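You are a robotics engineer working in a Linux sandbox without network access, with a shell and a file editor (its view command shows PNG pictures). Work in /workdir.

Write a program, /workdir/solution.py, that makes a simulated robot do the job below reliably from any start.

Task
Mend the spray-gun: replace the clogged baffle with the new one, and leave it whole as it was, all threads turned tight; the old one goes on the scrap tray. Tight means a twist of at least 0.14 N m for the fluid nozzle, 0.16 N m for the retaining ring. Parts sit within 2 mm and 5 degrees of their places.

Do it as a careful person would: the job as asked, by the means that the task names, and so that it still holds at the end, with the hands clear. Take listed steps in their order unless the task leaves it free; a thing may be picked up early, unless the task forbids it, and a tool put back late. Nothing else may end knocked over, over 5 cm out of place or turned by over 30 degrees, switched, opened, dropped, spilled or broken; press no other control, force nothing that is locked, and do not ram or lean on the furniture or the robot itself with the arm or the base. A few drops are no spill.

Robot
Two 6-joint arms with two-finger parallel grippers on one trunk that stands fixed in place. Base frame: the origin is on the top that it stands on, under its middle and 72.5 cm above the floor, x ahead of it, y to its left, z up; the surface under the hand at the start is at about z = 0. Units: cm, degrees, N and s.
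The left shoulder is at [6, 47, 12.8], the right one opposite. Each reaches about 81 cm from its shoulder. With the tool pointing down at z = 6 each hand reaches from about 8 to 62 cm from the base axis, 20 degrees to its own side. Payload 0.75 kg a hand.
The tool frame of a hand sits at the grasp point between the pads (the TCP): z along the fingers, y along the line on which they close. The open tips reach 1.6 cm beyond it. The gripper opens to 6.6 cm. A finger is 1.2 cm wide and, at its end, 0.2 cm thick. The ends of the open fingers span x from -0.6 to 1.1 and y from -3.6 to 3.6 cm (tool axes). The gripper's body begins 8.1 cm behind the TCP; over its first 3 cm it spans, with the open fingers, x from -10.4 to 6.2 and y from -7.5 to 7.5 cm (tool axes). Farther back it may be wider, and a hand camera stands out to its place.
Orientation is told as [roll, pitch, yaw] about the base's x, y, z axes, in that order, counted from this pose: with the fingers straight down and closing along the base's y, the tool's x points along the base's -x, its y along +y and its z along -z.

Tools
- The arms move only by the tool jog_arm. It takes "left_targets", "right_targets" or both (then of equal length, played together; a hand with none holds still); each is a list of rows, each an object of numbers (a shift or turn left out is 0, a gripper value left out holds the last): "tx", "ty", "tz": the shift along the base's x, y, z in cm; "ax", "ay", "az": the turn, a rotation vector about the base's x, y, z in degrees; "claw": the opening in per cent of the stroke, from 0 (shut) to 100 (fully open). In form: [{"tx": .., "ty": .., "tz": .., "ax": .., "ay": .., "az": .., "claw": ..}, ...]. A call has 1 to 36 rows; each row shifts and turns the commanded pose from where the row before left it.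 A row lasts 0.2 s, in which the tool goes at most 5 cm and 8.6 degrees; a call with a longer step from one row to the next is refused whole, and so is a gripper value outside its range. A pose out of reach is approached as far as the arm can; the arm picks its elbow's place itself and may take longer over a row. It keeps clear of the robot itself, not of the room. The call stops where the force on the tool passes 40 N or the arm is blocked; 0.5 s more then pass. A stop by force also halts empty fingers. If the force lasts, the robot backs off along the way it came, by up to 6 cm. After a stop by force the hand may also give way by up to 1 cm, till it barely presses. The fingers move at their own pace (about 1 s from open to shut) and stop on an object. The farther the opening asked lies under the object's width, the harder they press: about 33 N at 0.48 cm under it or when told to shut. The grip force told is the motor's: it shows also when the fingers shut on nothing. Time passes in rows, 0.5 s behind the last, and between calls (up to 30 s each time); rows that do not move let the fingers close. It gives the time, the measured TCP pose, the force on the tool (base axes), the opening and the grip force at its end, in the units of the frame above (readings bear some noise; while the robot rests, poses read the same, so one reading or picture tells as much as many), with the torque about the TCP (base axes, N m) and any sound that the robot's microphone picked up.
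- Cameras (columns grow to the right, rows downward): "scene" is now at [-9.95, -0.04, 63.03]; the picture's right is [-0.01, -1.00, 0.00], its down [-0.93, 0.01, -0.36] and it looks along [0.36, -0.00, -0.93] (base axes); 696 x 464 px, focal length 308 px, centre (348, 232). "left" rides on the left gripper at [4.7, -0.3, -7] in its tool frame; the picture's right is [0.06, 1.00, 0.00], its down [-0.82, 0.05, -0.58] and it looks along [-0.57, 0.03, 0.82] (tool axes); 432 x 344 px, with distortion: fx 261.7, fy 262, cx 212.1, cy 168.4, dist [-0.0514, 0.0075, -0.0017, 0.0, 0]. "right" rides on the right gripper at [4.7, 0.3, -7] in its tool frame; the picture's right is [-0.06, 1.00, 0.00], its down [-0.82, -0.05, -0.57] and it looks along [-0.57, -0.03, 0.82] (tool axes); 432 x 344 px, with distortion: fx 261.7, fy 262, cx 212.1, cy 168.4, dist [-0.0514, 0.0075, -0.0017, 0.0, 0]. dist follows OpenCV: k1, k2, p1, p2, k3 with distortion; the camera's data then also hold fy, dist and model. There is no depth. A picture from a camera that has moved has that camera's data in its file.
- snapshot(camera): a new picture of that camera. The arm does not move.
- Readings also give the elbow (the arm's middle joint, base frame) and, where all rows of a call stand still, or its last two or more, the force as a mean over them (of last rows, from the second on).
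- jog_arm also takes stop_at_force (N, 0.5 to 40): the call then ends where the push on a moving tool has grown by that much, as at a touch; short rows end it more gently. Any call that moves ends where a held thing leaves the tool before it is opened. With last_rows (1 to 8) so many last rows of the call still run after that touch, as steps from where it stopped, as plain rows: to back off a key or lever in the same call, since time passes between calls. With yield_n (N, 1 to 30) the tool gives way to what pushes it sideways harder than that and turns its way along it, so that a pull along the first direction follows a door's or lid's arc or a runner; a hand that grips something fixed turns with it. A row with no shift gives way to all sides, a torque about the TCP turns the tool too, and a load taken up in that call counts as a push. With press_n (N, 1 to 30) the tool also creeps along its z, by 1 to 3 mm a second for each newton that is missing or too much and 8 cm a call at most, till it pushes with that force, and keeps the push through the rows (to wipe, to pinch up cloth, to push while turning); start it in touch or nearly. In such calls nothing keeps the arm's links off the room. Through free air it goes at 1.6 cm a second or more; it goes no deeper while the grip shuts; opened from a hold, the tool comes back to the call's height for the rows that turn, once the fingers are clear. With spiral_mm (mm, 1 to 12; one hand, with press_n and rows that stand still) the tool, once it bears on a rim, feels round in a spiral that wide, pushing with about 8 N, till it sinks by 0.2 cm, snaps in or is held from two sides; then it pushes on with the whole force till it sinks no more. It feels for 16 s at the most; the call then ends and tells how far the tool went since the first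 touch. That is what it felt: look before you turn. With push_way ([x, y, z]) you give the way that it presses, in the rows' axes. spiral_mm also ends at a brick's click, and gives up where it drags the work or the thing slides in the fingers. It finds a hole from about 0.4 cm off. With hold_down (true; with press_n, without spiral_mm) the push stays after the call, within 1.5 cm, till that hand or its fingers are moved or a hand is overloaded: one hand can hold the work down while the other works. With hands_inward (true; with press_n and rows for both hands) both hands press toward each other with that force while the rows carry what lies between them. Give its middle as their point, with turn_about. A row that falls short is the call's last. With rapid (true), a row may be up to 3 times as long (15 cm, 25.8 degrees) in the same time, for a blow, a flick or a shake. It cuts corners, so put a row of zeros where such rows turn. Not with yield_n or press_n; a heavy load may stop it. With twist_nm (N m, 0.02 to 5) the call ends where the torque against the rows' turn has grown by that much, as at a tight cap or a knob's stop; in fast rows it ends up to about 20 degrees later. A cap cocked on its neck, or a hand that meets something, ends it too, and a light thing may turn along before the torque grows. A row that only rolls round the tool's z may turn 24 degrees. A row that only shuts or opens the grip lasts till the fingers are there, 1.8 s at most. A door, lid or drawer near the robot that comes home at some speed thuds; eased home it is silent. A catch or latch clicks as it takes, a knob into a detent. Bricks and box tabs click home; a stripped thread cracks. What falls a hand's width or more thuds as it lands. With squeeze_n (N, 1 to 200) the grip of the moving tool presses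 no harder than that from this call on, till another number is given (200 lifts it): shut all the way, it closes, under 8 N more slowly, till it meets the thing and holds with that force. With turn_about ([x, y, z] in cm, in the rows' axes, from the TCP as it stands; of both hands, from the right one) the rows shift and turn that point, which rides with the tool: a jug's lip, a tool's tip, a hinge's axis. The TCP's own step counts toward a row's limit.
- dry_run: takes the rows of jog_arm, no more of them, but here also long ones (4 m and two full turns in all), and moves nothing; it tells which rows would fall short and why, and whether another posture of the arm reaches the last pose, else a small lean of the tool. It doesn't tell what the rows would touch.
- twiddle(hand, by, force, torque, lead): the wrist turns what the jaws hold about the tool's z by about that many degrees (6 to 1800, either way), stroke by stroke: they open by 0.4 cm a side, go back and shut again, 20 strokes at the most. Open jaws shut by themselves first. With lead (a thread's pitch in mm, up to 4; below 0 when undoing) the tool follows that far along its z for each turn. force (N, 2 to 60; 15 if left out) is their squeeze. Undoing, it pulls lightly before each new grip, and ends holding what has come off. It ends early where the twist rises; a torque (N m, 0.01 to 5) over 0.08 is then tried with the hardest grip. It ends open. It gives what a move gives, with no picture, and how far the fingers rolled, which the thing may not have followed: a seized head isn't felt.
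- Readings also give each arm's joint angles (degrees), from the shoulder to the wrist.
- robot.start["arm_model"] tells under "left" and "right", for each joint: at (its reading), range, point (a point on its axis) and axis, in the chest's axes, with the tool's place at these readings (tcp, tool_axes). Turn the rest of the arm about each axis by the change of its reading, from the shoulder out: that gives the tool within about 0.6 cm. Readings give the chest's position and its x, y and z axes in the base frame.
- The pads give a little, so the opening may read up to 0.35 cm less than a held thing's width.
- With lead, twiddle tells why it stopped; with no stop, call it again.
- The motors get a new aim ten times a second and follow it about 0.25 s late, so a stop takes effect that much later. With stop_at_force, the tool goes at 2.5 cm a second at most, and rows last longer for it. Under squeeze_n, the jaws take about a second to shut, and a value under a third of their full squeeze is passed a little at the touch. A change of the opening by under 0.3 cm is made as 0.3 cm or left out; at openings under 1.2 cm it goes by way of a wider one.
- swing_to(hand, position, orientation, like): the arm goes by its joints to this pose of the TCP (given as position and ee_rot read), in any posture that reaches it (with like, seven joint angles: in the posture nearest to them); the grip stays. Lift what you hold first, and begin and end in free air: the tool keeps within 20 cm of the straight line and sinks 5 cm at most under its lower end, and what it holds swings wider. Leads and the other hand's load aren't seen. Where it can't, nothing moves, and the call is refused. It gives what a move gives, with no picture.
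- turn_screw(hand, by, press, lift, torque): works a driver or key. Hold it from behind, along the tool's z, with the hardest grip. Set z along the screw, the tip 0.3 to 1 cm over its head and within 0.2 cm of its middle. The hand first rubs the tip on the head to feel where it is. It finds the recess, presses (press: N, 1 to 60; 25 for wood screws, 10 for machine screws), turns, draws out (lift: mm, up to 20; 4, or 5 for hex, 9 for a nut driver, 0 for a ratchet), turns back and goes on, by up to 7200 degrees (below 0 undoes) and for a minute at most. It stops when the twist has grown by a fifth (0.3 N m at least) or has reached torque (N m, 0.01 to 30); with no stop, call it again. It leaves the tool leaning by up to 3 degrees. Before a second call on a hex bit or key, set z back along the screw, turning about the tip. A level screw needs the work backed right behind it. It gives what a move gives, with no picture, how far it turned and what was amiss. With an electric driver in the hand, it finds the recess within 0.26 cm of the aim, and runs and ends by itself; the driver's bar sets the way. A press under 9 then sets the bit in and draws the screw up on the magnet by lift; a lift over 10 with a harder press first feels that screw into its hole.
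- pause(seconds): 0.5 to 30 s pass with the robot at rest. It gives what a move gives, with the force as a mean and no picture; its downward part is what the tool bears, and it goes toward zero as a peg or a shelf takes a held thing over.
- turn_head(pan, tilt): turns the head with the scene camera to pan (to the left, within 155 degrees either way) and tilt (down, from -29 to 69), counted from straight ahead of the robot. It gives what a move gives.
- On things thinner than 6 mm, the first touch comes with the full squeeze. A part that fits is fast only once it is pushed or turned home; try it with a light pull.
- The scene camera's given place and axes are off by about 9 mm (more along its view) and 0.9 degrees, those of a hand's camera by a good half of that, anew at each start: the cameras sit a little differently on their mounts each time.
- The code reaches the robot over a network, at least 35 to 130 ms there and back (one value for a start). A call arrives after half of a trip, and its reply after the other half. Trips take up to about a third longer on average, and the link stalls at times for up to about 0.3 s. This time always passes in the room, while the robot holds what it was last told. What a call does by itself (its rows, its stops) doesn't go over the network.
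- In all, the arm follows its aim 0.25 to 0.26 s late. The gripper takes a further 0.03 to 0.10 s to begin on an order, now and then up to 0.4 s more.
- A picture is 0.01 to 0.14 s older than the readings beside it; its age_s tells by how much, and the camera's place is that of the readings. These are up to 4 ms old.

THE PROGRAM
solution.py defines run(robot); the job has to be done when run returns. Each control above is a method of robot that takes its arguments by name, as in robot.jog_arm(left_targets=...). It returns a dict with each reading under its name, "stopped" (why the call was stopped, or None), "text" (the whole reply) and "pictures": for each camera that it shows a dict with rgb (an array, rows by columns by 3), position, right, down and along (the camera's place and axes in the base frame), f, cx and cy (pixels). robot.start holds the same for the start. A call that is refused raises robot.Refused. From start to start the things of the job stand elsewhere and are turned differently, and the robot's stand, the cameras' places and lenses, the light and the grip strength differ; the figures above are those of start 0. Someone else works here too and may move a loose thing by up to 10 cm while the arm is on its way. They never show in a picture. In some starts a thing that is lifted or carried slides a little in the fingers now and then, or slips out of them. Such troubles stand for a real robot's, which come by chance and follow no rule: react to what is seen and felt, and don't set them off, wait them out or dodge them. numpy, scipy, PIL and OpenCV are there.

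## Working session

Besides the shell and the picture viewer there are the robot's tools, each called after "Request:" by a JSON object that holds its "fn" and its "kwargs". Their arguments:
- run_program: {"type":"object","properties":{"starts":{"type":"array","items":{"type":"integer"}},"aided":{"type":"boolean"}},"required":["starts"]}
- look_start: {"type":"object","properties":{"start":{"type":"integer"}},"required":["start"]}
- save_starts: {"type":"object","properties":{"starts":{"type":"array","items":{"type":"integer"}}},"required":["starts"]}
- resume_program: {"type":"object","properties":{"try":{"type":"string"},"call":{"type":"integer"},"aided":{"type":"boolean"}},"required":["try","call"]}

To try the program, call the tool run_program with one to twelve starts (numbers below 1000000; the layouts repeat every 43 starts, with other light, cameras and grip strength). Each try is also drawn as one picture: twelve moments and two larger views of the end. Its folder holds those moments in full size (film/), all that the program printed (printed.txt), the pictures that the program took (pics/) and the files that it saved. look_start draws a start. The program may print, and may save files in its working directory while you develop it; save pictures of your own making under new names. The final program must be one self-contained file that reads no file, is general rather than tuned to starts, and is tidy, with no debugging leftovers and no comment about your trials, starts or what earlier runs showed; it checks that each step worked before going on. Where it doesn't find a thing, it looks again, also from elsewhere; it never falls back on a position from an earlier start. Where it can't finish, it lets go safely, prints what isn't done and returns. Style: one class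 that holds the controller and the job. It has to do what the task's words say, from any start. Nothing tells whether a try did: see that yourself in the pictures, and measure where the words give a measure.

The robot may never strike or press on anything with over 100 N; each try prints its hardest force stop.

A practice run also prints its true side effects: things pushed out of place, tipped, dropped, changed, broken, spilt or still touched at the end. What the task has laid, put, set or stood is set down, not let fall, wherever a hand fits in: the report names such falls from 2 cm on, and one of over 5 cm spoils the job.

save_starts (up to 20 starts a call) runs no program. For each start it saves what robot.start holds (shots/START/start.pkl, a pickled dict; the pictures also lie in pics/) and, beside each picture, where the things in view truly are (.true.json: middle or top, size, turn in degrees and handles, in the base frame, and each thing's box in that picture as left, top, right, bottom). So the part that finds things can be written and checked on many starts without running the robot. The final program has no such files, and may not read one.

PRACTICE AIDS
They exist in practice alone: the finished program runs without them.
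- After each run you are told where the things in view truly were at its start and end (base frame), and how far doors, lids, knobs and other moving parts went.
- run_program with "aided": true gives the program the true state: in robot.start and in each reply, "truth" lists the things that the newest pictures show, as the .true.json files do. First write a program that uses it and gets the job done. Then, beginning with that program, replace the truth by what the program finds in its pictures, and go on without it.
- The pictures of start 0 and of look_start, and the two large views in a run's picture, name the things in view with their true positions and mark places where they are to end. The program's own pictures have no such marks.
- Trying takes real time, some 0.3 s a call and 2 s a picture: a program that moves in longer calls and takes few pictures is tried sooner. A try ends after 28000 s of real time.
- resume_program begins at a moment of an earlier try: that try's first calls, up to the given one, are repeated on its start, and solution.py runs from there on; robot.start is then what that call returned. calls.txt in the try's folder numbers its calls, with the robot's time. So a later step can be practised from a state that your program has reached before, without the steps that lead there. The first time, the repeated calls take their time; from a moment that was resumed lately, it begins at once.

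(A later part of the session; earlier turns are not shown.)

```bash
cd /workdir; sed -n 1,420p job.py
```

```text
    def calibrate_mount(self, arm):
        """Finds how the camera sits on the hand from the fingertips in its picture."""
        view = self.look(arm)
        view.blocked[:] = 0
        tips = self.fingers(self.opening(arm), False)
        ends = [(np.vstack([X[3:] + (0, 0, 0.5), X[3:] - (0, 0, 1)]), None) for X in tips]
        x, score, _ = self.fit(view, [(X, DARK) for X in tips] + ends, inv(arm.given_mount), np.eye(6) * 0.5 ** 2, 10)
        if score > 0.8:
            arm.mount = inv(self.step(x)) @ arm.given_mount
        return score > 0.8

    def sight(self, arm, view, least=0.4):
        """Finds the gun in a hand's picture and improves that arm's calibration by it."""
        def pose_at(cal):
            return inv(self.tool(arm, view.q, cal) @ arm.mount) @ self.gun_place

        here = self.tool(arm, view.q)[:3, 3]
        keep = np.r_[np.ones(12), np.full(6, np.exp(-(norm(here - arm.seen_at) / 25) ** 1.5))]
        arm.cal, arm.seen_at = arm.cal * keep, here
        arm.cov = arm.cov * np.outer(keep, keep) + np.diag((1 - keep ** 2) * np.r_[np.zeros(12), SLACK ** 2])
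        pose = pose_at(arm.cal)
        H = np.array([self.unstep(inv(pose) @ pose_at(arm.cal + 0.01 * e)) / 0.01 for e in np.eye(18)]).T
        cov = H @ arm.cov @ H.T + H[:, 12:] @ np.diag(JITTER ** 2) @ H[:, 12:].T
        x, score, information = self.fit(view, self.gun(), pose, cov, 12 if np.trace(cov[:3, :3]) > 1 else 3)
        if score < least:
            return False
        gain = arm.cov @ H.T @ inv(cov)
        arm.cal = arm.cal + gain @ x
        arm.cov = arm.cov - gain @ (cov - inv(inv(cov) + information / 2)) @ gain.T
        view.pose = self.tool(arm, view.q) @ arm.mount
        return True

    def measure(self, view, solids, place, spread, count=5):
        """The pose of a thing that is known to about this spread along and about its own axes, and how well it fits."""
        x, score, _ = self.fit(view, solids, inv(view.pose) @ place, np.diag(np.square(spread, dtype=float)), count)
        return place @ self.step(x), score

    def check_hold(self, arm):
        """Takes a picture and measures in it how the held part sits between the fingers."""
        view, solids = self.look(arm), self.shape(arm.held)
        self.check_grip(arm)
        axes = np.kron(np.eye(2), arm.hold[:3, :3])
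        pose, results = inv(arm.mount) @ arm.hold, []
        for doubt, spread in ((0, (0.15, 0.04, 0.12, 0.5, 0.8, 8)), (0.08, (0.4, 0.08, 0.4, 1, 7, 12))):
            x, score, _ = self.fit(view, solids, pose, axes.T @ np.diag(np.square(spread)) @ axes, 3)
            results.append((score - doubt, x))
        score, x = max(results, key=lambda r: r[0])
        if score > 0.4:
            arm.hold = arm.hold @ self.step(x)
        self.block(view, [X for X, _ in self.placed(inv(arm.mount) @ arm.hold, solids)], 7)
        return view

    def holds(self, arm):
        return -0.45 < self.opening(arm) - PARTS[arm.held].width < 0.05

    def check_grip(self, arm):
        if not self.holds(arm):
            raise RuntimeError("the %s isn't between the fingers" % arm.held)

    # the table
    def plan(self, view, z):
        """The picture's colours as seen from above on the level z; zero where it doesn't show that level."""
        X = self.apply(inv(view.pose) @ self.world, TABLE + (0, 0, z))
        at = self.project(view, X).astype(np.float32)
        image = cv2.remap(view.image, at, None, cv2.INTER_LINEAR)
        image[..., 0] = np.maximum(image[..., 0], 0.4)
        image[..., 1:] /= image[..., :1] + 0.02
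        return image * (cv2.remap(1 - view.blocked, at, None, cv2.INTER_NEAREST) * (X[..., 2] > 1))[..., None]

    def patches(self, mask, least):
        """The points of each patch of a plan that covers so many square centimetres, the largest first."""
        count, labels, sizes, _ = cv2.connectedComponentsWithStats(mask.astype(np.uint8))
        order = sorted(range(1, count), key=lambda i: -sizes[i, 4])
        return [self.apply(self.world, TABLE[labels == i]) for i in order if sizes[i, 4] > 16 * least]

    def scene(self):
        view = self.view(self.call("snapshot", camera="scene")["pictures"]["scene"])
        view.pose = self.world @ view.given @ self.scene_error
        for arm in (self.left, self.right):
            T, _, points = self.forward(arm, self.joints(arm))
            cube = self.box(*[(-4, 4)] * 3)
            links = [np.vstack([points[i] + cube, points[j] + cube]) for i, j in ((0, 2), (2, 4))]
            links += [self.apply(T, X) for X in self.fingers(STROKE) + [self.box((-7, 7), (-8, 8), (-7, -21))]]
            self.block(view, [self.apply(inv(view.given), X) for X in links])
        return view

    def find_gun(self, view):
        """Puts the origin of all places under the gun's axis. Its handle is the purple thing."""
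        top, found = self.plan(view, 7), []
        for X in self.patches((top[..., 1] > 0.15) & (top[..., 1] < 0.6) & (top[..., 2] < -0.15), 5)[:4]:
            along = np.linalg.svd(X - X.mean(axis=0), full_matrices=False)[2][0]
            for way in (along, -along):
                guess = self.rigid(X.mean(axis=0) + 7 * way, (0, 0, np.degrees(np.arctan2(-way[0], way[1]))))
                found.append(self.measure(view, self.gun(), guess, (1, 1.5, 0.7, 0.7, 0.7, 5), 8))
        place, score = max(found, key=lambda f: f[1], default=(None, 0))
        if score < 0.65:
            return False
        eye, foot = view.pose[:3, 3], place[:3, 3]
        self.world = self.rigid(-(eye + (foot - eye) * eye[2] / (eye[2] - foot[2])))
        self.gun_place = self.rigid(turn=(0, 0, self.yaw_of(place)))
        view.pose = self.gun_place @ inv(place) @ view.pose
        self.scene_error = inv(self.world @ view.given) @ view.pose
        return True

    def find_leaflet(self, view):
        """Its foot is the straight front edge of the large pale patch."""
        top = self.plan(view, 0)
        pale = (top[..., 0] > 0.68) & (top[..., 1] + top[..., 2] < 0.27)
        for X in self.patches(cv2.morphologyEx(pale.astype(np.uint8), cv2.MORPH_OPEN, np.ones((3, 3))), 150)[:1]:
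            options = []
            for yaw in range(-50, 51):
                Y = self.apply(self.rigid(turn=(0, 0, -yaw)), X)
                front = np.sort(Y[:, 0])[30]
                foot = Y[np.abs(Y[:, 0] - front - 0.4) < 0.6, 1]
                options.append((len(foot), yaw, front, np.percentile(foot, (1, 99)).mean()))
            _, yaw, front, middle = max(options)
            self.leaflet = self.rigid(turn=(0, 0, yaw)) @ self.rigid((front, middle, 0))

    def find_tray(self, view):
        top, guesses = self.plan(view, 1.5), [] if self.tray is None else [self.tray]
        solids = [(np.vstack([self.box((-6.5, 6.5), (-5, 5), (2.8,)), self.box((-6.2, 6.2), (-4.7, 4.7), (0,))]), RED)]
        for X in self.patches((top[..., 1] > 0.6) & (top[..., 2] < 0.3), 25)[:1]:
            centre, _, yaw = cv2.minAreaRect(X[:, :2].astype(np.float32))
            guesses += [self.rigid((*centre, 0), (0, 0, yaw + turn)) for turn in (0, 90)]
        found = [self.measure(view, solids, guess, (1.5, 1.5, 0.2, 0.5, 0.5, 6)) for guess in guesses]
        place, score = max(found, key=lambda f: f[1], default=(None, 0))
        if score > 0.6:
            self.tray = self.rigid((*place[:2, 3], 0), (0, 0, self.yaw_of(place)))
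        return score > 0.6

    def hide_fixtures(self, view):
        solids = [X for X, _ in self.placed(self.gun_place, self.gun()[5:])]
        solids += [self.apply(self.world, self.lathe((4.8, 0), (4.8, 4), (3, 10), n=12))]
        if self.leaflet is not None:
            solids.append(self.apply(self.leaflet, np.array([(z / 2, y, z) for y in (-21, 21) for z in (0, 26.5)])))
        for X in solids:
            X = self.apply(inv(view.pose), X)
            if X[:, 2].min() > 1:
                self.block(view, [X], 2)

    def shows(self, view, name, place):
        """Whether nothing hides a part at this place from a camera."""
        X = self.apply(inv(view.pose) @ place, self.shape(name)[0][0])
        at = np.round(self.project(view, X)).astype(int)
        return np.all((at > 0) & (at < view.size)) and not view.blocked[at[:, 1], at[:, 0]].any()

    def locate(self, view, name, level=0.0):
        """A part's place and tilt, or None. Its last place and patches of its colour are tried against its shape."""
        part, X, found = PARTS[name], self.apply(self.world, TABLE + (0, 0, level)), []
        top = self.plan(view, level + min(part.height, 0.4 * part.height + 0.6))
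        like = np.exp(-0.5 * np.square((top - part.colour) / (0.16, 0.1, 0.13)).sum(axis=2))
        for other in self.lying.keys() - {name}:
            like[norm((X - self.lying[other][:3, 3])[..., :2], axis=2) < PARTS[other].width / 2 + 0.3] = 0
        size = int(part.width * 3)
        inside = cv2.blur(like, (size, size))
        stands_out = inside - cv2.blur(like, (3 * size, 3 * size))
        ways = [(0, yaw) for yaw in {CAP: (0, 45, 90, 135), NEW: (0, 22)}.get(name, (0,))]
        ways += [(tilt, yaw) for tilt in part.tilts * (name in self.fallen) for yaw in range(0, 360 if tilt < 180 else 1, 30)]

        def judge(guess, tilt, credit=0.0):
            own = self.resting(name, tilt)
            solids = self.placed(own, self.shape(name))[::1 if (inv(guess @ own) @ view.pose)[2, 3] > 0 else -1]
            place, score = self.measure(view, solids, guess, (0.5, 0.5, 0.25, 0.6, 0.6, 10), 4)
            colour = inside.flat[norm((X - place[:3, 3])[..., :2], axis=2).argmin()]
            found.append((score + 0.5 * colour + credit if score > 0.42 - credit else 0, place, tilt))

        if name in self.lying:
            judge(self.lying[name], self.fallen.get(name, 0), 0.03 if name in self.fallen else 0.1)
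        for tried in range(5):
            peak = np.unravel_index(stands_out.argmax(), like.shape)
            sure = max([f[0] for f in found], default=0) > 0.9 and (tried or name not in self.fallen)
            if sure or stands_out[peak] < 0.1:
                break
            stands_out[norm(X - X[peak], axis=2) < part.width] = 0
            for tilt, yaw in ways:
                judge(self.rigid(X[peak], (0, 0, yaw)), tilt)
        score, place, tilt = max(found, key=lambda f: f[0], default=(0, None, 0))
        return (self.rigid(place[:3, 3], (0, 0, self.yaw_of(place))), tilt) if score > 0.65 else None

    def note(self, name, place, tilt):
        self.lying[name] = place
        if name in self.fallen:
            self.fallen[name] = tilt

    def missing(self):
        return [name for name in PARTS if name not in [*self.fitted, *self.lying, self.left.held, self.right.held]]

    def survey(self):
        """Looks from the head where the loose things are now."""
        view = self.scene()
        self.hide_fixtures(view)
        self.find_tray(view)
        for name in [name for name, place in self.lying.items() if self.shows(view, name, place)] + self.missing():
            found = self.locate(view, name)
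            if found and (name not in self.lying or norm((found[0] - self.lying[name])[:2, 3]) > 1.5):
                found[0][2, 3] = 0
                self.note(name, *found)

    def look_round(self, found):
        """Surveys the table with the head turned this way and that until something is found."""
        for pan, tilt in HEAD_POSES:
            self.call("turn_head", pan=pan, tilt=tilt)
            self.survey()
            if found():
                break
        self.call("turn_head", pan=HEAD_POSES[0][0], tilt=HEAD_POSES[0][1])
        return found()

    def search(self, name):
        """Looks for a part from the head with the arms out of the way, then from the hands."""
        self.fallen.setdefault(name, 0)
        for arm in (self.left, self.right):
            self.retire(arm)
        self.look_round(lambda: name in self.lying)
        for arm in (self.left, self.right):
            for x, y, yaw in ((18, 30, -90), (18, 16, -90), (30, 24, -135), (20, 20, 0), (22, 22, -180), (16, 12, 60)):
                poses = None if name in self.lying else self.way_to(arm, self.world @ self.upright((x, y * arm.hand, 27), yaw * arm.hand), 20)
                if poses:
                    self.follow(arm, poses)
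                    self.spot(arm, name)
            self.retire(arm)
        if name not in self.lying:
            raise RuntimeError("the %s wasn't found" % name)

    # room to move
    def hand_points(self, gap):
        X, share = self.fingers(gap)[0], np.linspace(0, 1, 4)[:, None, None]
        finger = (X[[0, 1, 2, 3, 3, 4, 4]] * share + X[[4, 3, 3, 6, 7, 5, 8]] * (1 - share)).reshape(-1, 3)
        rail = self.box((-3.5, 0, 3.5), np.linspace(-7.5, 7.5, 7), (-8.1, -13))
        cameras = self.box((-10.4, -8, -5.5), (-3.2, 0, 3.2), (-8.1, -13)), self.box((3.5, 6.5), (-2.2, 0, 2.2), (-6.2, -10))
        return np.vstack([finger, finger * (1, -1, 1), rail, *cameras, self.box((-3.5, 3.5), (-3.5, 3.5), (-17, -21))])

    def room(self, X, but=None):
        """For each set of points, about how far it keeps from all that stands on the table."""
        def post(foot, radius, top):
            return np.maximum(norm(X[..., :2] - foot[:2], axis=-1) - radius, X[..., 2] - top)

        def block(place, low, high):
            Y = self.apply(inv(place), X)
            return np.maximum(low - Y, Y - high).max(axis=-1)

        trunk = self.world[:3, 3]
        mast = norm((X + np.maximum(0, X[..., 2:] - 10) * (0.33, 0, 0) - trunk)[..., :2], axis=-1) - 2.2
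        gaps = [mast, post(trunk, 3, 10), post(trunk, 4.7, 4), post(np.zeros(3), 2.4, 17),
                block(self.gun_place, (-3.1, 0, 5), (1.2, 5.1, 9)), block(self.gun_place, (-3.8, -15.5, 0), (3.8, 0, 8.8)),
                block(self.gun_place, (-5, -13.6, -9), (5, 4.5, 0.7))]
        gaps += [post(trunk + arm.points[0], *size) for arm in (self.left, self.right) for size in ((11, 4), (9, 18))]
        gaps += [post(place[:3, 3], PARTS[name].width / 2, PARTS[name].height)
                 for name, place in self.lying.items() if name != but]
        if self.tray is not None:
            hollow = block(self.tray, (-5.8, -4.3, -9), (5.8, 4.3, 9))
            gaps.append(np.maximum(block(self.tray, (-6.5, -5, -9), (6.5, 5, 2.8)), -hollow))
        if self.leaflet is not None:
            gaps.append(block(self.leaflet @ self.rigid(turn=(0, 25, 0)), (0, -22, -30), (30, 22, 30)))
        return np.min(gaps, axis=0).min(axis=-1)

    def raised(self, T, by=0.0, least=-99.0):
        return self.moved(T, np.r_[0, 0, max(by, least - T[2, 3]), 0, 0, 0])

    def way_to(self, arm, goal, detours=200):
        """A way to a pose that keeps clear of things and is within reach: the lowest plain one, or else a detour."""
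        X, here = self.hand_points(max(self.opening(arm), 5)), self.tool(arm)
        if arm.held:
            X = np.vstack([X, self.apply(arm.hold, self.shape(arm.held)[0][0][::4])])
        ways = [(first, [], last) for first in (0, 10, OVERHEAD) for last in (0, 10, OVERHEAD)] + [(27, [], 27)]
        yaws = sorted(self.yaw_of(T, -65 * arm.hand) for T in (here, goal))
        for _ in range(detours):
            first, last, z, yaw = self.random.uniform((5, 5, 12, yaws[0] - 30), (25, 25, 29, yaws[1] + 30))
            via = self.random.normal((here + goal)[:2, 3] / 2 + (0, 6 * arm.hand), 9)
            ways.append((first, [self.upright((*via, z), yaw)], last))
        best, least = None, -np.inf
        for tried, (first, via, last) in enumerate(ways):
            poses = self.route(arm, [self.raised(here, least=first), *via, self.raised(goal, least=last), goal])
            room = self.room(np.array([self.apply(T, X) for T in [here] + poses]))
            wanted = min(3, room[0], room[-1]) - 0.3
            if room.min() > max(least, min(1, wanted - 0.6)) and self.joints_for(arm, poses) is not None:
                best, least = poses, room.min()
            if least > wanted - tried / 50:
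                break
        return best

    def travel(self, arm, goal, gap=None):
        poses = self.way_to(arm, goal)
        if poses is None:
            raise RuntimeError("there is no clear way")
        self.follow(arm, poses, gap)

    def retire(self, arm):
        rest = self.world @ self.upright((25, 44 * arm.hand, 30), 0)
        if norm((rest - self.tool(arm))[:3, 3]) > 8:
            self.travel(arm, rest)

    def grasp(self, name, foot, yaw, lean=0):
        """The tool's pose with the part in the middle of the pads and the fingertips just over its foot."""
        sin, cos = np.sin(np.radians(lean)), np.cos(np.radians(lean))
        ahead = (0.22 + max(sin / 2, 0)) * cos - 1.2 * sin
        height = PARTS[name].grasp + TIP * (cos - 1) + max(1.1 * sin, -0.6 * sin)
        return self.rigid(foot, (0, 0, yaw)) @ self.upright((ahead, 0, height), 0, lean)

    def grasp_lying(self, name, yaw, lean):
        """A grasp on the table. A part that has toppled is taken at its waist, and the yaw counts from its axis."""
        place, tilt = self.lying[name], self.fallen.get(name)
        if not tilt:
            return self.grasp(name, place[:3, 3], yaw, lean)
        waist = self.apply(self.resting(name, tilt), np.array([0, 0, PARTS[name].waist]))
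        return place @ self.upright(waist, yaw, lean) @ self.rigid((-0.3, 0, -1))

    def best_grasp(self, arm, name):
        """The yaw and lean with room round them that are nearest to the usual ones, or to a toppled part's axis."""
        tilt, X, options = self.fallen.get(name), self.hand_points(PARTS[name].width + 1.8), []
        if tilt:
            yaws = range(0, 360, 180 if tilt < 180 else 30)
            ways = [(-lean * (1 if yaw >= 180 else -1) / 10, yaw, lean) for yaw in yaws for lean in range(-36, 37, 12)]
        else:
            usual = -90 * arm.hand + (name == CAP) * self.yaw_of(self.lying[name])
            ways = [(abs(turn) / 90 + abs(lean) / 8, usual + turn * arm.hand, lean)
                    for lean in (0, 15, -15, 30, 42) for turn in range(-165, 181, 15)]
        for cost, yaw, lean in ways:
            T = self.grasp_lying(name, yaw, lean)
            room = self.room(np.array([self.apply(self.raised(T, z), X) for z in (0, 3, 6, 9)]), name).min()
            if room > -0.2:
                options.append((cost + 4 * max(0, 1.8 - room) + self.misses * self.random.random(), yaw, lean))
        for _, yaw, lean in sorted(options):
            if self.reaches(arm, self.grasp_lying(name, yaw, lean)):
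                return yaw, lean
        raise RuntimeError("the %s can't be reached" % name)

    def reaches(self, arm, T):
        return self.joints_for(arm, self.route(arm, [self.raised(T, 9), T], 8)) is not None

    def free_spot(self, arm, leans=(0,)):
        """A place near the gun, a yaw and a lean at which the hand has room to set its part down."""
        name = arm.held
        spots = np.array([(x, y * arm.hand, 0) for x in range(-34, 25, 2) for y in range(-4, 36)], float)
        from_shoulder = norm((spots - self.apply(self.world, arm.points[0]))[:, :2], axis=1)
        fit = (from_shoulder > 20) & (from_shoulder < 50) & (spots[:, 0] - self.world[0, 3] > -10)
        spots, from_shoulder = spots[fit], from_shoulder[fit]
        cost = norm(spots, axis=1) + 1.5 * np.maximum(0, 27 - from_shoulder)
        cost += 1.5 * np.maximum(0, 18 - norm(spots - self.world[:3, 3], axis=1))
        for other, place in self.lying.items():
            cost += 4 * np.maximum(0, (11 if other == NEW else 8) - norm(spots - place[:3, 3], axis=1))
        for lean in leans:
            options = []
            for turn in (0, -45, 45, -90, 90) + (135, 180, -135) * bool(lean):
                yaw = (turn - 90) * arm.hand
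                X = self.apply(self.grasp(name, (0, 0, 0), yaw, lean), self.hand_points(PARTS[name].width + 1.8))
                X = np.vstack([X, self.lathe((3, 0), n=8)])
                room = np.min([self.room(spots[:, None] + X + (0, 0, z)) for z in (0, 8, 16)], axis=0)
                options += [(cost[i] + 8 * max(0, 3 - room[i]) + abs(turn) / 10, i, yaw) for i in np.flatnonzero(room > 1)]
            for _, i, yaw in sorted(options)[:200]:
                T = self.grasp(name, spots[i], yaw, lean)
                if self.reaches(arm, T) and self.way_to(arm, self.raised(T, 6), 20):
                    return spots[i], yaw, lean
        raise RuntimeError("there is no room for the %s" % name)

    # handling
    def push(self, arm):
        return self.now[arm.name + "_ft_force"][2]

    def lower(self, arm, goal, step=0.2, force=8):
        """Sinks by small steps towards a pose, steering against drift; tells whether something bore the tool."""
        z, drift = self.tool(arm)[2, 3], np.zeros(2)
        while z > goal[2, 3] + 0.01:
            z = max(goal[2, 3], z - step)
            self.follow(arm, [self.moved(goal, np.r_[-drift, z - goal[2, 3], 0, 0, 0])], free=False)
            T = self.tool(arm)
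            drift, short = np.clip(drift + 0.5 * (T - goal)[:2, 3], -0.15, 0.15), T[2, 3] - z
            if self.push(arm) > force + 8 or short > 0.15 and self.push(arm) > force or short > 0.6:
                return True
        return False

    def close_on(self, arm, name, place):
        arm.held, arm.hold = name, inv(self.tool(arm)) @ place
        self.follow(arm, [self.tool(arm)], free=False, slack=True)
        self.grip(arm, 0)
        arm.hold[1, 3] = 0
        if not self.holds(arm):
            self.let_go(arm)
            raise RuntimeError("the fingers didn't get the %s" % name)

    def let_go(self, arm):
        self.follow(arm, [self.tool(arm)], free=False, slack=True)
        gap, arm.held = PARTS[arm.held].width + 1.4, None
        self.grip(arm, gap)

    def sink_to(self, arm, T):
        if self.go(arm, T, pace=0.6, stop_at_force=18):
            raise RuntimeError("the fingers met something")

    def spot(self, arm, name):
        """Looks for a part from the hand; tells how far it is from where it was thought to be, or None."""
        view = self.look(arm)
        self.hide_fixtures(view)
        found = self.locate(view, name)
        if not found:
            return None
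        before = self.lying.get(name, found[0])
        self.note(name, *found)
        return norm((found[0] - before)[:2, 3])

    def pick_up(self, arm, name):
        """Comes down on a part, looking on the way, and breaks off if it lies otherwise than planned for."""
        if name not in self.lying:
            self.search(name)
        part, tilt, way = PARTS[name], self.fallen.get(name, 0), self.best_grasp(arm, name)

        def pose(z):
            return self.raised(self.grasp_lying(name, *way), z)

        def stays(within):
            before, shift = pose(0), self.spot(arm, name)
            if shift is None:
                del self.lying[name]
                self.misses += 1
                return False
            return shift < within and self.fallen.get(name, 0) == tilt and norm(self.gap_between(before, pose(0))[3:]) < 15 * within

        self.travel(arm, pose(8), min(STROKE, part.width + 1.8))
        if not stays(2):
            return
```

```bash
cd /workdir; sed -n 420,810p job.py
```

```text
            return
        self.go(arm, pose((part.width if tilt else part.height) + 0.8), pace=1.5)
        if not stays(1):
            return
        self.sink_to(arm, pose(0.55))
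        if not tilt and not stays(0.8):
            return
        self.trim(arm, pose(0.4), 0.08, 0.12, 0.7)
        self.lower(arm, pose(0))
        self.close_on(arm, name, self.lying.pop(name) @ self.resting(name, tilt))
        self.go(arm, self.raised(self.tool(arm), 5), pace=1)
        if tilt:
            self.lay_down(arm, (-1 if way[0] >= 180 else 1) * np.array([38, 26, 14, 0]))
        else:
            self.misses = 0
            self.fallen.pop(name, None)
            self.check_hold(arm)

    def carrying(self, arm, foot, yaw):
        """The tool's pose at this yaw that has the held part upright on a point."""
        T = self.rigid(foot) @ inv(arm.hold)
        return self.rigid(foot, (0, 0, yaw - self.yaw_of(T))) @ inv(arm.hold)

    def set_down(self, arm, foot, yaw):
        name = arm.held
        self.check_hold(arm)
        self.go(arm, self.carrying(arm, foot + (0, 0, 2.5), yaw), pace=1.5, stop_at_force=18)
        self.check_hold(arm)
        self.sink_to(arm, self.carrying(arm, foot + (0, 0, 0.9), yaw))
        landed = self.lower(arm, self.carrying(arm, foot - (0, 0, 1.5), yaw))
        self.check_grip(arm)
        place = self.tool(arm) @ arm.hold
        if not landed or place[2, 3] > foot[2] + 0.75:
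            raise RuntimeError("the %s doesn't stand where it should" % name)
        self.let_go(arm)
        self.lying[name] = self.rigid(place[:3, 3], (0, 0, self.yaw_of(place)))
        self.go(arm, self.raised(self.tool(arm), 7), pace=1.5)
        self.spot(arm, name)

    def park(self, arm):
        self.survey()
        foot, yaw, _ = self.free_spot(arm)
        self.travel(arm, self.carrying(arm, foot + (0, 0, 6), yaw))
        self.set_down(arm, foot, yaw)

    def lay_down(self, arm, leans=(0,)):
        """Lowers a part, however it sits in the fingers, until the table bears it, and lets it settle there."""
        name, (foot, yaw, lean) = arm.held, self.free_spot(arm, leans)
        T = self.grasp(name, foot, yaw, lean)
        self.travel(arm, self.raised(T, 6))
        self.sink_to(arm, self.raised(T, 3))
        self.lower(arm, self.raised(T, -1.5), 0.25)
        self.let_go(arm)
        self.lying[name], self.fallen[name] = self.rigid(foot), 0
        self.go(arm, self.raised(self.tool(arm), 8), pace=1.5)
        self.spot(arm, name)

    # work on the gun
    def calibrate(self, arm, stations):
        for x, yaw, lean in stations:
            for aside in (0, 0, 0), (1, 1, 1), (-1, -1, 2):
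                self.travel(arm, self.upright(np.add(x, aside), yaw, lean))
                if self.sight(arm, self.look(arm), 0.48):
                    break
            else:
                raise RuntimeError("the gun isn't where it was seen")

    def centre(self, arm, view):
        """The bare nozzle shows best where the axis is; from then on the arm's calibration is kept."""
        part = PARTS[NOZZLE]
        place, score = self.measure(view, self.shape(NOZZLE), self.rigid((0, 0, part.seat)), (0.15, 0.15, 0.1, 0.3, 0.3, 3))
        if score > 0.55:
            arm.cal[6:9] -= place[:3, 3] + part.height / 2 * place[:3, 2] - (0, 0, part.seat + part.height / 2)
        arm.centred = True

    def hover(self, arm, name, z, yaw, lean=0):
        """Brings the open fingers just over a part on the gun and gives the picture from there."""
        T = self.grasp(name, (0, 0, z), yaw, lean)
        self.travel(arm, self.raised(T, least=20), PARTS[name].width + 1.5)
        if not arm.centred:
            self.sight(arm, self.look(arm))
        self.go(arm, self.raised(T, 2.2), pace=1.5)
        view = self.look(arm)
        if not arm.centred and self.sight(arm, view) and name == NOZZLE:
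            self.centre(arm, view)
        return view

    def reach_for(self, arm, name, z, yaw, lean=0):
        self.hover(arm, name, z, yaw, lean)
        T = self.grasp(name, (0, 0, z), yaw, lean)
        self.sink_to(arm, self.raised(T, 0.15))
        self.trim(arm, T, 0.08, 0.1, 0.7)
        self.close_on(arm, name, self.rigid((0, 0, z)) @ self.gun_place)

    def take_deeper(self, arm):
        """Eases the grip, sinks until the fingertips meet the ledge under the part, and grips again just over it."""
        part = PARTS[arm.held]
        self.grip(arm, part.width + 0.15)
        self.lower(arm, self.raised(self.tool(arm), -0.6), 0.15)
        for _ in range(4):
            self.follow(arm, [self.raised(self.tool(arm), 0.13)], free=False)
            if self.grip(arm, 0) < part.width - 0.1:
                break
            self.grip(arm, part.width + 0.4)
        self.close_on(arm, arm.held, self.rigid((0, 0, part.seat)))

    def take_hold_again(self, arm, z, yaw):
        name = arm.held
        self.let_go(arm)
        start = self.yaw_of(self.tool(arm))
        self.follow(arm, [self.grasp(name, (0, 0, z), y) for y in np.linspace(start, yaw, int(abs(yaw - start) / 8) + 2)[1:]])
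        self.trim(arm, self.grasp(name, (0, 0, z), yaw), 0.1, 0.12, 1)
        self.close_on(arm, name, self.rigid((0, 0, z)))

    def turn(self, arm, start, end, press=0.0, pace=7.5, **options):
        """Turns the held part about its axis, following its thread; press is how far it is led below that."""
        foot, pitch = (self.tool(arm) @ arm.hold)[:3, 3] - (0, 0, press), PARTS[arm.held].pitch
        yaws = np.linspace(start, end, int(np.ceil(abs(end - start) / pace)) + 1)
        poses = [self.upright(foot + (0, 0, (y - start) / 360 * pitch), y) @ self.rigid(-arm.hold[:3, 3]) for y in yaws]
        stopped = self.follow(arm, poses, free=False, slack=not press, **options)
        self.check_grip(arm)
        return stopped

    def comes_free(self, arm):
        start = self.tool(arm)
        for rise in np.arange(0.2, 1.3, 0.2):
            self.follow(arm, [self.raised(start, rise)], free=False)
            risen = self.tool(arm)[2, 3] - start[2, 3]
            if self.push(arm) < -12:
                break
            if risen > 0.5:
                return True
        self.follow(arm, [start], free=False, slack=True)
        return False

    def take_off(self, arm, name, yaw=-90, lean=0):
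        part = PARTS[name]
        self.reach_for(arm, name, part.seat + self.undone * part.pitch, -100 if part.pitch else yaw, lean)
        if name == OLD and not self.misses:
            self.take_deeper(arm)
        while part.pitch:
            self.turn(arm, -100, 80)
            self.undone += 0.5
            if self.undone >= 2.5 and self.comes_free(arm):
                break
            if self.undone > 7:
                raise RuntimeError("the %s doesn't come off" % name)
            self.take_hold_again(arm, part.seat + min(self.undone, 3) * part.pitch, -100)
        T = self.tool(arm)
        self.go(arm, self.raised(T, part.entry + 0.6 - (T @ arm.hold)[2, 3]), pace=0.4, free=False)
        self.fitted.remove(name)
        self.turns.setdefault(name, min(self.undone, 3))
        self.undone, self.loose, self.misses = 0, False, 0
        self.go(arm, self.raised(self.tool(arm), least=OVERHEAD), pace=1)
        self.check_hold(arm)

    def take_off_baffle(self, arm):
        self.retire(self.left)
        self.calibrate(arm, [((0, -15, 26), 80, 5), ((0, -10, 22), 80, 15)])
        leans = [a for a in (10, 18, 26, 34) if self.joints_for(arm, self.route(arm, [self.upright((0, 1, 23), 80, a)])) is not None]
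        if not leans:
            raise RuntimeError("the gun is out of reach")
        self.calibrate(arm, [((0, -5, 21), 80, leans[0])])
        self.take_off(arm, OLD, 80, leans[0])

    def scrap(self, arm):
        self.survey()
        before = self.tray
        self.travel(arm, self.carrying(arm, before[:3, 3] + (0, 0, 10), 60))
        if not self.find_tray(self.check_hold(arm)) and not self.misses:
            self.misses += 1
            self.retire(arm)
        elif norm((self.tray - before)[:2, 3]) < 2.5:
            self.set_down(arm, self.tray[:3, 3] + (0, 0, 0.4), 60)
            self.misses = 0
            self.retire(arm)

    def aim(self, arm, z, aside=(0, 0)):
        """The tool's pose that has the held part on the gun's axis, turned as it belongs."""
        T = self.carrying(arm, (*aside, z), -90)
        period = {CAP: 180, NEW: 45}.get(arm.held)
        off = (self.yaw_of(self.gun_place) - self.yaw_of(T @ arm.hold) + 10) % period - 10 if period else 0
        return self.carrying(arm, (*aside, z), off - 90)

    def put_on(self, arm):
        name, part = arm.held, PARTS[arm.held]
        rest = part.seat + 3 * part.pitch
        self.travel(arm, self.raised(self.aim(arm, 0), least=OVERHEAD))
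        self.check_hold(arm)
        self.go(arm, self.aim(arm, 17.3 if name == RING else part.entry + 1.5), pace=1.5)
        self.check_hold(arm)
        if name == RING:
            self.trim(arm, self.aim(arm, 17.1), 0.1, 0.15, 0.7)
        self.sink_to(arm, self.aim(arm, part.entry + 0.4))
        for attempt in range(14):
            self.check_hold(arm)
            aside = 0.022 * np.sqrt(2 * attempt) * np.array([np.cos(2.4 * attempt), np.sin(2.4 * attempt)])
            self.trim(arm, self.aim(arm, part.entry + 0.18, aside), 0.03, 0.08, 0.6)
            if name != RING:
                self.dip(arm, 0.4)
                aside = (self.tool(arm) @ arm.hold)[:2, 3]
            for force in 8, 12, 16:
                self.lower(arm, self.aim(arm, rest - 0.6, aside), force=force)
                self.check_grip(arm)
                *aside, z = (self.tool(arm) @ arm.hold)[:3, 3]
                if z < rest + 0.25:
                    self.mounted(name)
                    return
                if z > part.entry - 0.6:
                    break
            self.go(arm, self.aim(arm, part.entry + 0.35), pace=0.4, free=False)
        raise RuntimeError("the %s doesn't go on" % name)

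    def mounted(self, name):
        self.fitted.append(name)
        self.loose, self.undone = PARTS[name].pitch > 0 and NEW in self.fitted, self.turns.get(name, 0)

    def dip(self, arm, by):
        """Sinks by the shoulder alone, which at the gun's height adds no sideways drift."""
        q = self.joints(arm)
        q[1] -= by / self.forward(arm, q)[1][2, 1]
        self.drive(arm, [q], free=False)

    def twist(self, arm):
        return self.now[arm.name + "_torque"][2]

    def screw_down(self, arm):
        """Gives the top part one stroke: in one go while it is far from its seat, then by steps that feel the twist."""
        name = self.fitted[-1]
        part, yaw = PARTS[name], 80
        z = part.seat + max(self.undone, 0) * part.pitch
        if arm.held:
            self.take_hold_again(arm, z, yaw)
        else:
            self.reach_for(arm, name, z, yaw)
        while yaw > -100 and self.loose:
            step = min(yaw + 100, max(360 * (self.undone - 0.2), 8 if self.twist(arm) < 0.2 else 2.5))
            self.turn(arm, yaw, yaw - step, 0.35 if self.undone > 0.4 else 0.1)
            yaw, self.undone = yaw - step, self.undone - step / 360
            if self.twist(arm) > part.twist:
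                self.call("pause", seconds=0.5)
                self.loose = self.twist(arm) < part.twist - 0.02
        if self.undone > 0.4 and not self.loose or self.undone < -4:
            self.let_go(arm)
            self.undone, self.loose = np.clip(self.undone, 0, 3), False
            self.clear(arm)
            self.take_off(arm, name)
        elif name == RING and self.undone == 1:
            self.clear(arm)
            self.straighten_cap(arm)

    def cap_turn(self, arm):
        """How far the horns of the cap are turned from their place."""
        view, seat = self.hover(arm, CAP, PARTS[CAP].seat, -90), self.rigid((0, 0, PARTS[CAP].seat)) @ self.gun_place
        top = [(self.lathe((1.55, 0.9), (1.55, 1.95)), None), (self.lathe((1.54, 2.05)), LIGHT)] + self.shape(CAP)[2:]
        found = [self.measure(view, top, seat @ self.rigid(turn=(0, 0, yaw)), (0.1, 0.1, 0.1, 0.3, 0.3, 10), 3) for yaw in range(-75, 90, 25)]
        place, score = max(found, key=lambda f: f[1])
        if score < 0.4:
            raise RuntimeError("the air cap isn't seen on the gun")
        return (self.yaw_of(inv(seat) @ place) + 90) % 180 - 90

    def straighten_cap(self, arm, within=2.5):
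        for _ in range(4):
            off = self.cap_turn(arm)
            if abs(off) < within:
                return True
            self.reach_for(arm, CAP, PARTS[CAP].seat + 0.5, off / 2 - 70)
            self.turn(arm, off / 2 - 70, -off / 2 - 70, pace=2)
            self.clear(arm)
        return False

    # the job
    def begin(self):
        for arm in (self.left, self.right):
            self.go(arm, self.upright((25, 44 * arm.hand, 32), 0), gap=STROKE)
        for pan, tilt in HEAD_POSES:
            self.call("turn_head", pan=pan, tilt=tilt)
            view = self.scene()
            if self.find_gun(view):
                break
        else:
            raise RuntimeError("the gun wasn't found")
        self.find_leaflet(view)
        if not self.look_round(lambda: self.tray is not None):
            raise RuntimeError("the scrap tray wasn't found")
        for arm in (self.left, self.right):
            self.calibrate_mount(arm)
        self.calibrate(self.left, [((0, 9, 27), -90, 0), ((0, 4, 22.5), -90, 0), ((-4, 0, 23), 0, 0), ((0, -3, 21.5), 80, 0),
                                   ((0, 2, 20.5), -90, 0)])
        if NEW not in self.lying:
            self.search(NEW)

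    def clear(self, arm):
        """Lifts the hand out from among things; what is on the gun is let go first."""
        if arm.held in self.fitted:
            self.let_go(arm)
        T = self.tool(arm)
        height = OVERHEAD if norm(T[:2, 3]) < 4 else 10
        if T[2, 3] < height - 1.5:
            self.go(arm, self.raised(T, least=height), pace=1)

    def recover(self, arm):
        """After a trouble the hand ends empty and clear, and a part that it lost is looked for on the gun."""
        name, lost = arm.held, arm.held and arm.held not in self.fitted and self.opening(arm) < 0.5
        if lost:
            arm.held, self.fallen[name] = None, 0
        self.clear(arm)
        if arm.held:
            self.lay_down(arm)
        elif lost and norm(self.tool(arm)[:2, 3]) < 10:
            rest = PARTS[name].seat + 3 * PARTS[name].pitch
            self.travel(arm, self.upright((0, 0, OVERHEAD), self.yaw_of(self.tool(arm)), 26 * (arm is self.right)), STROKE)
            found = self.locate(self.look(arm), name, rest)
            if found and not found[1] and norm(found[0][:3, 3] - (0, 0, rest)) < 0.5:
                del self.fallen[name]
                self.mounted(name)

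    def scrapped(self):
        """A baffle that fell into the tray is to be set down anew, unless the hand can't get at it."""
        inside = OLD in self.lying and np.all(np.abs((inv(self.tray) @ self.lying[OLD])[:2, 3]) < (6, 4.5))
        return inside and (OLD not in self.fallen or self.misses > 2)

    def next_step(self):
        """Does what the state of the work calls for; tells whether there was anything to do."""
        left, right = self.left, self.right
        if self.loose:
            self.screw_down(left)
            return True
        for arm in (left, right):
            self.clear(arm)
        if right.held:
            self.scrap(right)
        elif OLD in self.fitted and left.held:
            self.park(left)
        elif self.fitted == [OLD]:
            self.take_off_baffle(right)
        elif OLD in self.fitted:
            self.take_off(left, self.fitted[-1])
        elif left.held:
            self.put_on(left)
        else:
            self.retire(right)
            self.survey()
            if len(self.fitted) < 5:
                self.pick_up(left, (NEW, SEAL, NOZZLE, CAP, RING)[len(self.fitted)])
            elif not self.scrapped():
                self.retire(left)
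                self.pick_up(right, OLD)
            else:
                if not self.straighten_cap(left, 3):
                    print("Not done: the air cap's horns aren't straight.")
                self.retire(left)
                return False
        return True

    def work(self):
        troubles = 0
        for _ in range(200):
            try:
                if not self.next_step():
                    return
            except (RuntimeError, self.robot.Refused) as trouble:
                troubles, self.misses = troubles + 1, self.misses + 1
                if troubles > 15 or self.misses > 6:
                    raise
                print("Trying again: %s." % trouble)
                for arm in (self.left, self.right):
                    with suppress(RuntimeError, self.robot.Refused):
                        self.recover(arm)
        raise RuntimeError("the work doesn't get on")

    def give_up(self, trouble):
        print("Giving up: %s." % trouble)
        for arm in (self.left, self.right):
            for action in (self.recover, self.retire):
                with suppress(RuntimeError, self.robot.Refused):
                    action(arm)
        if not self.scrapped():
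            print("Not done: the clogged baffle isn't on the scrap tray.")
        for name in (NEW, SEAL, NOZZLE, CAP, RING):
            if name not in self.fitted:
                print("Not done: the %s isn't on the gun." % name)
        if self.fitted and (self.loose or self.undone > 0.4):
            print("Not done: the %s isn't tight." % self.fitted[-1])

    def run(self):
        try:
            self.begin()
            self.work()
        except (RuntimeError, self.robot.Refused) as trouble:
            self.give_up(trouble)
```

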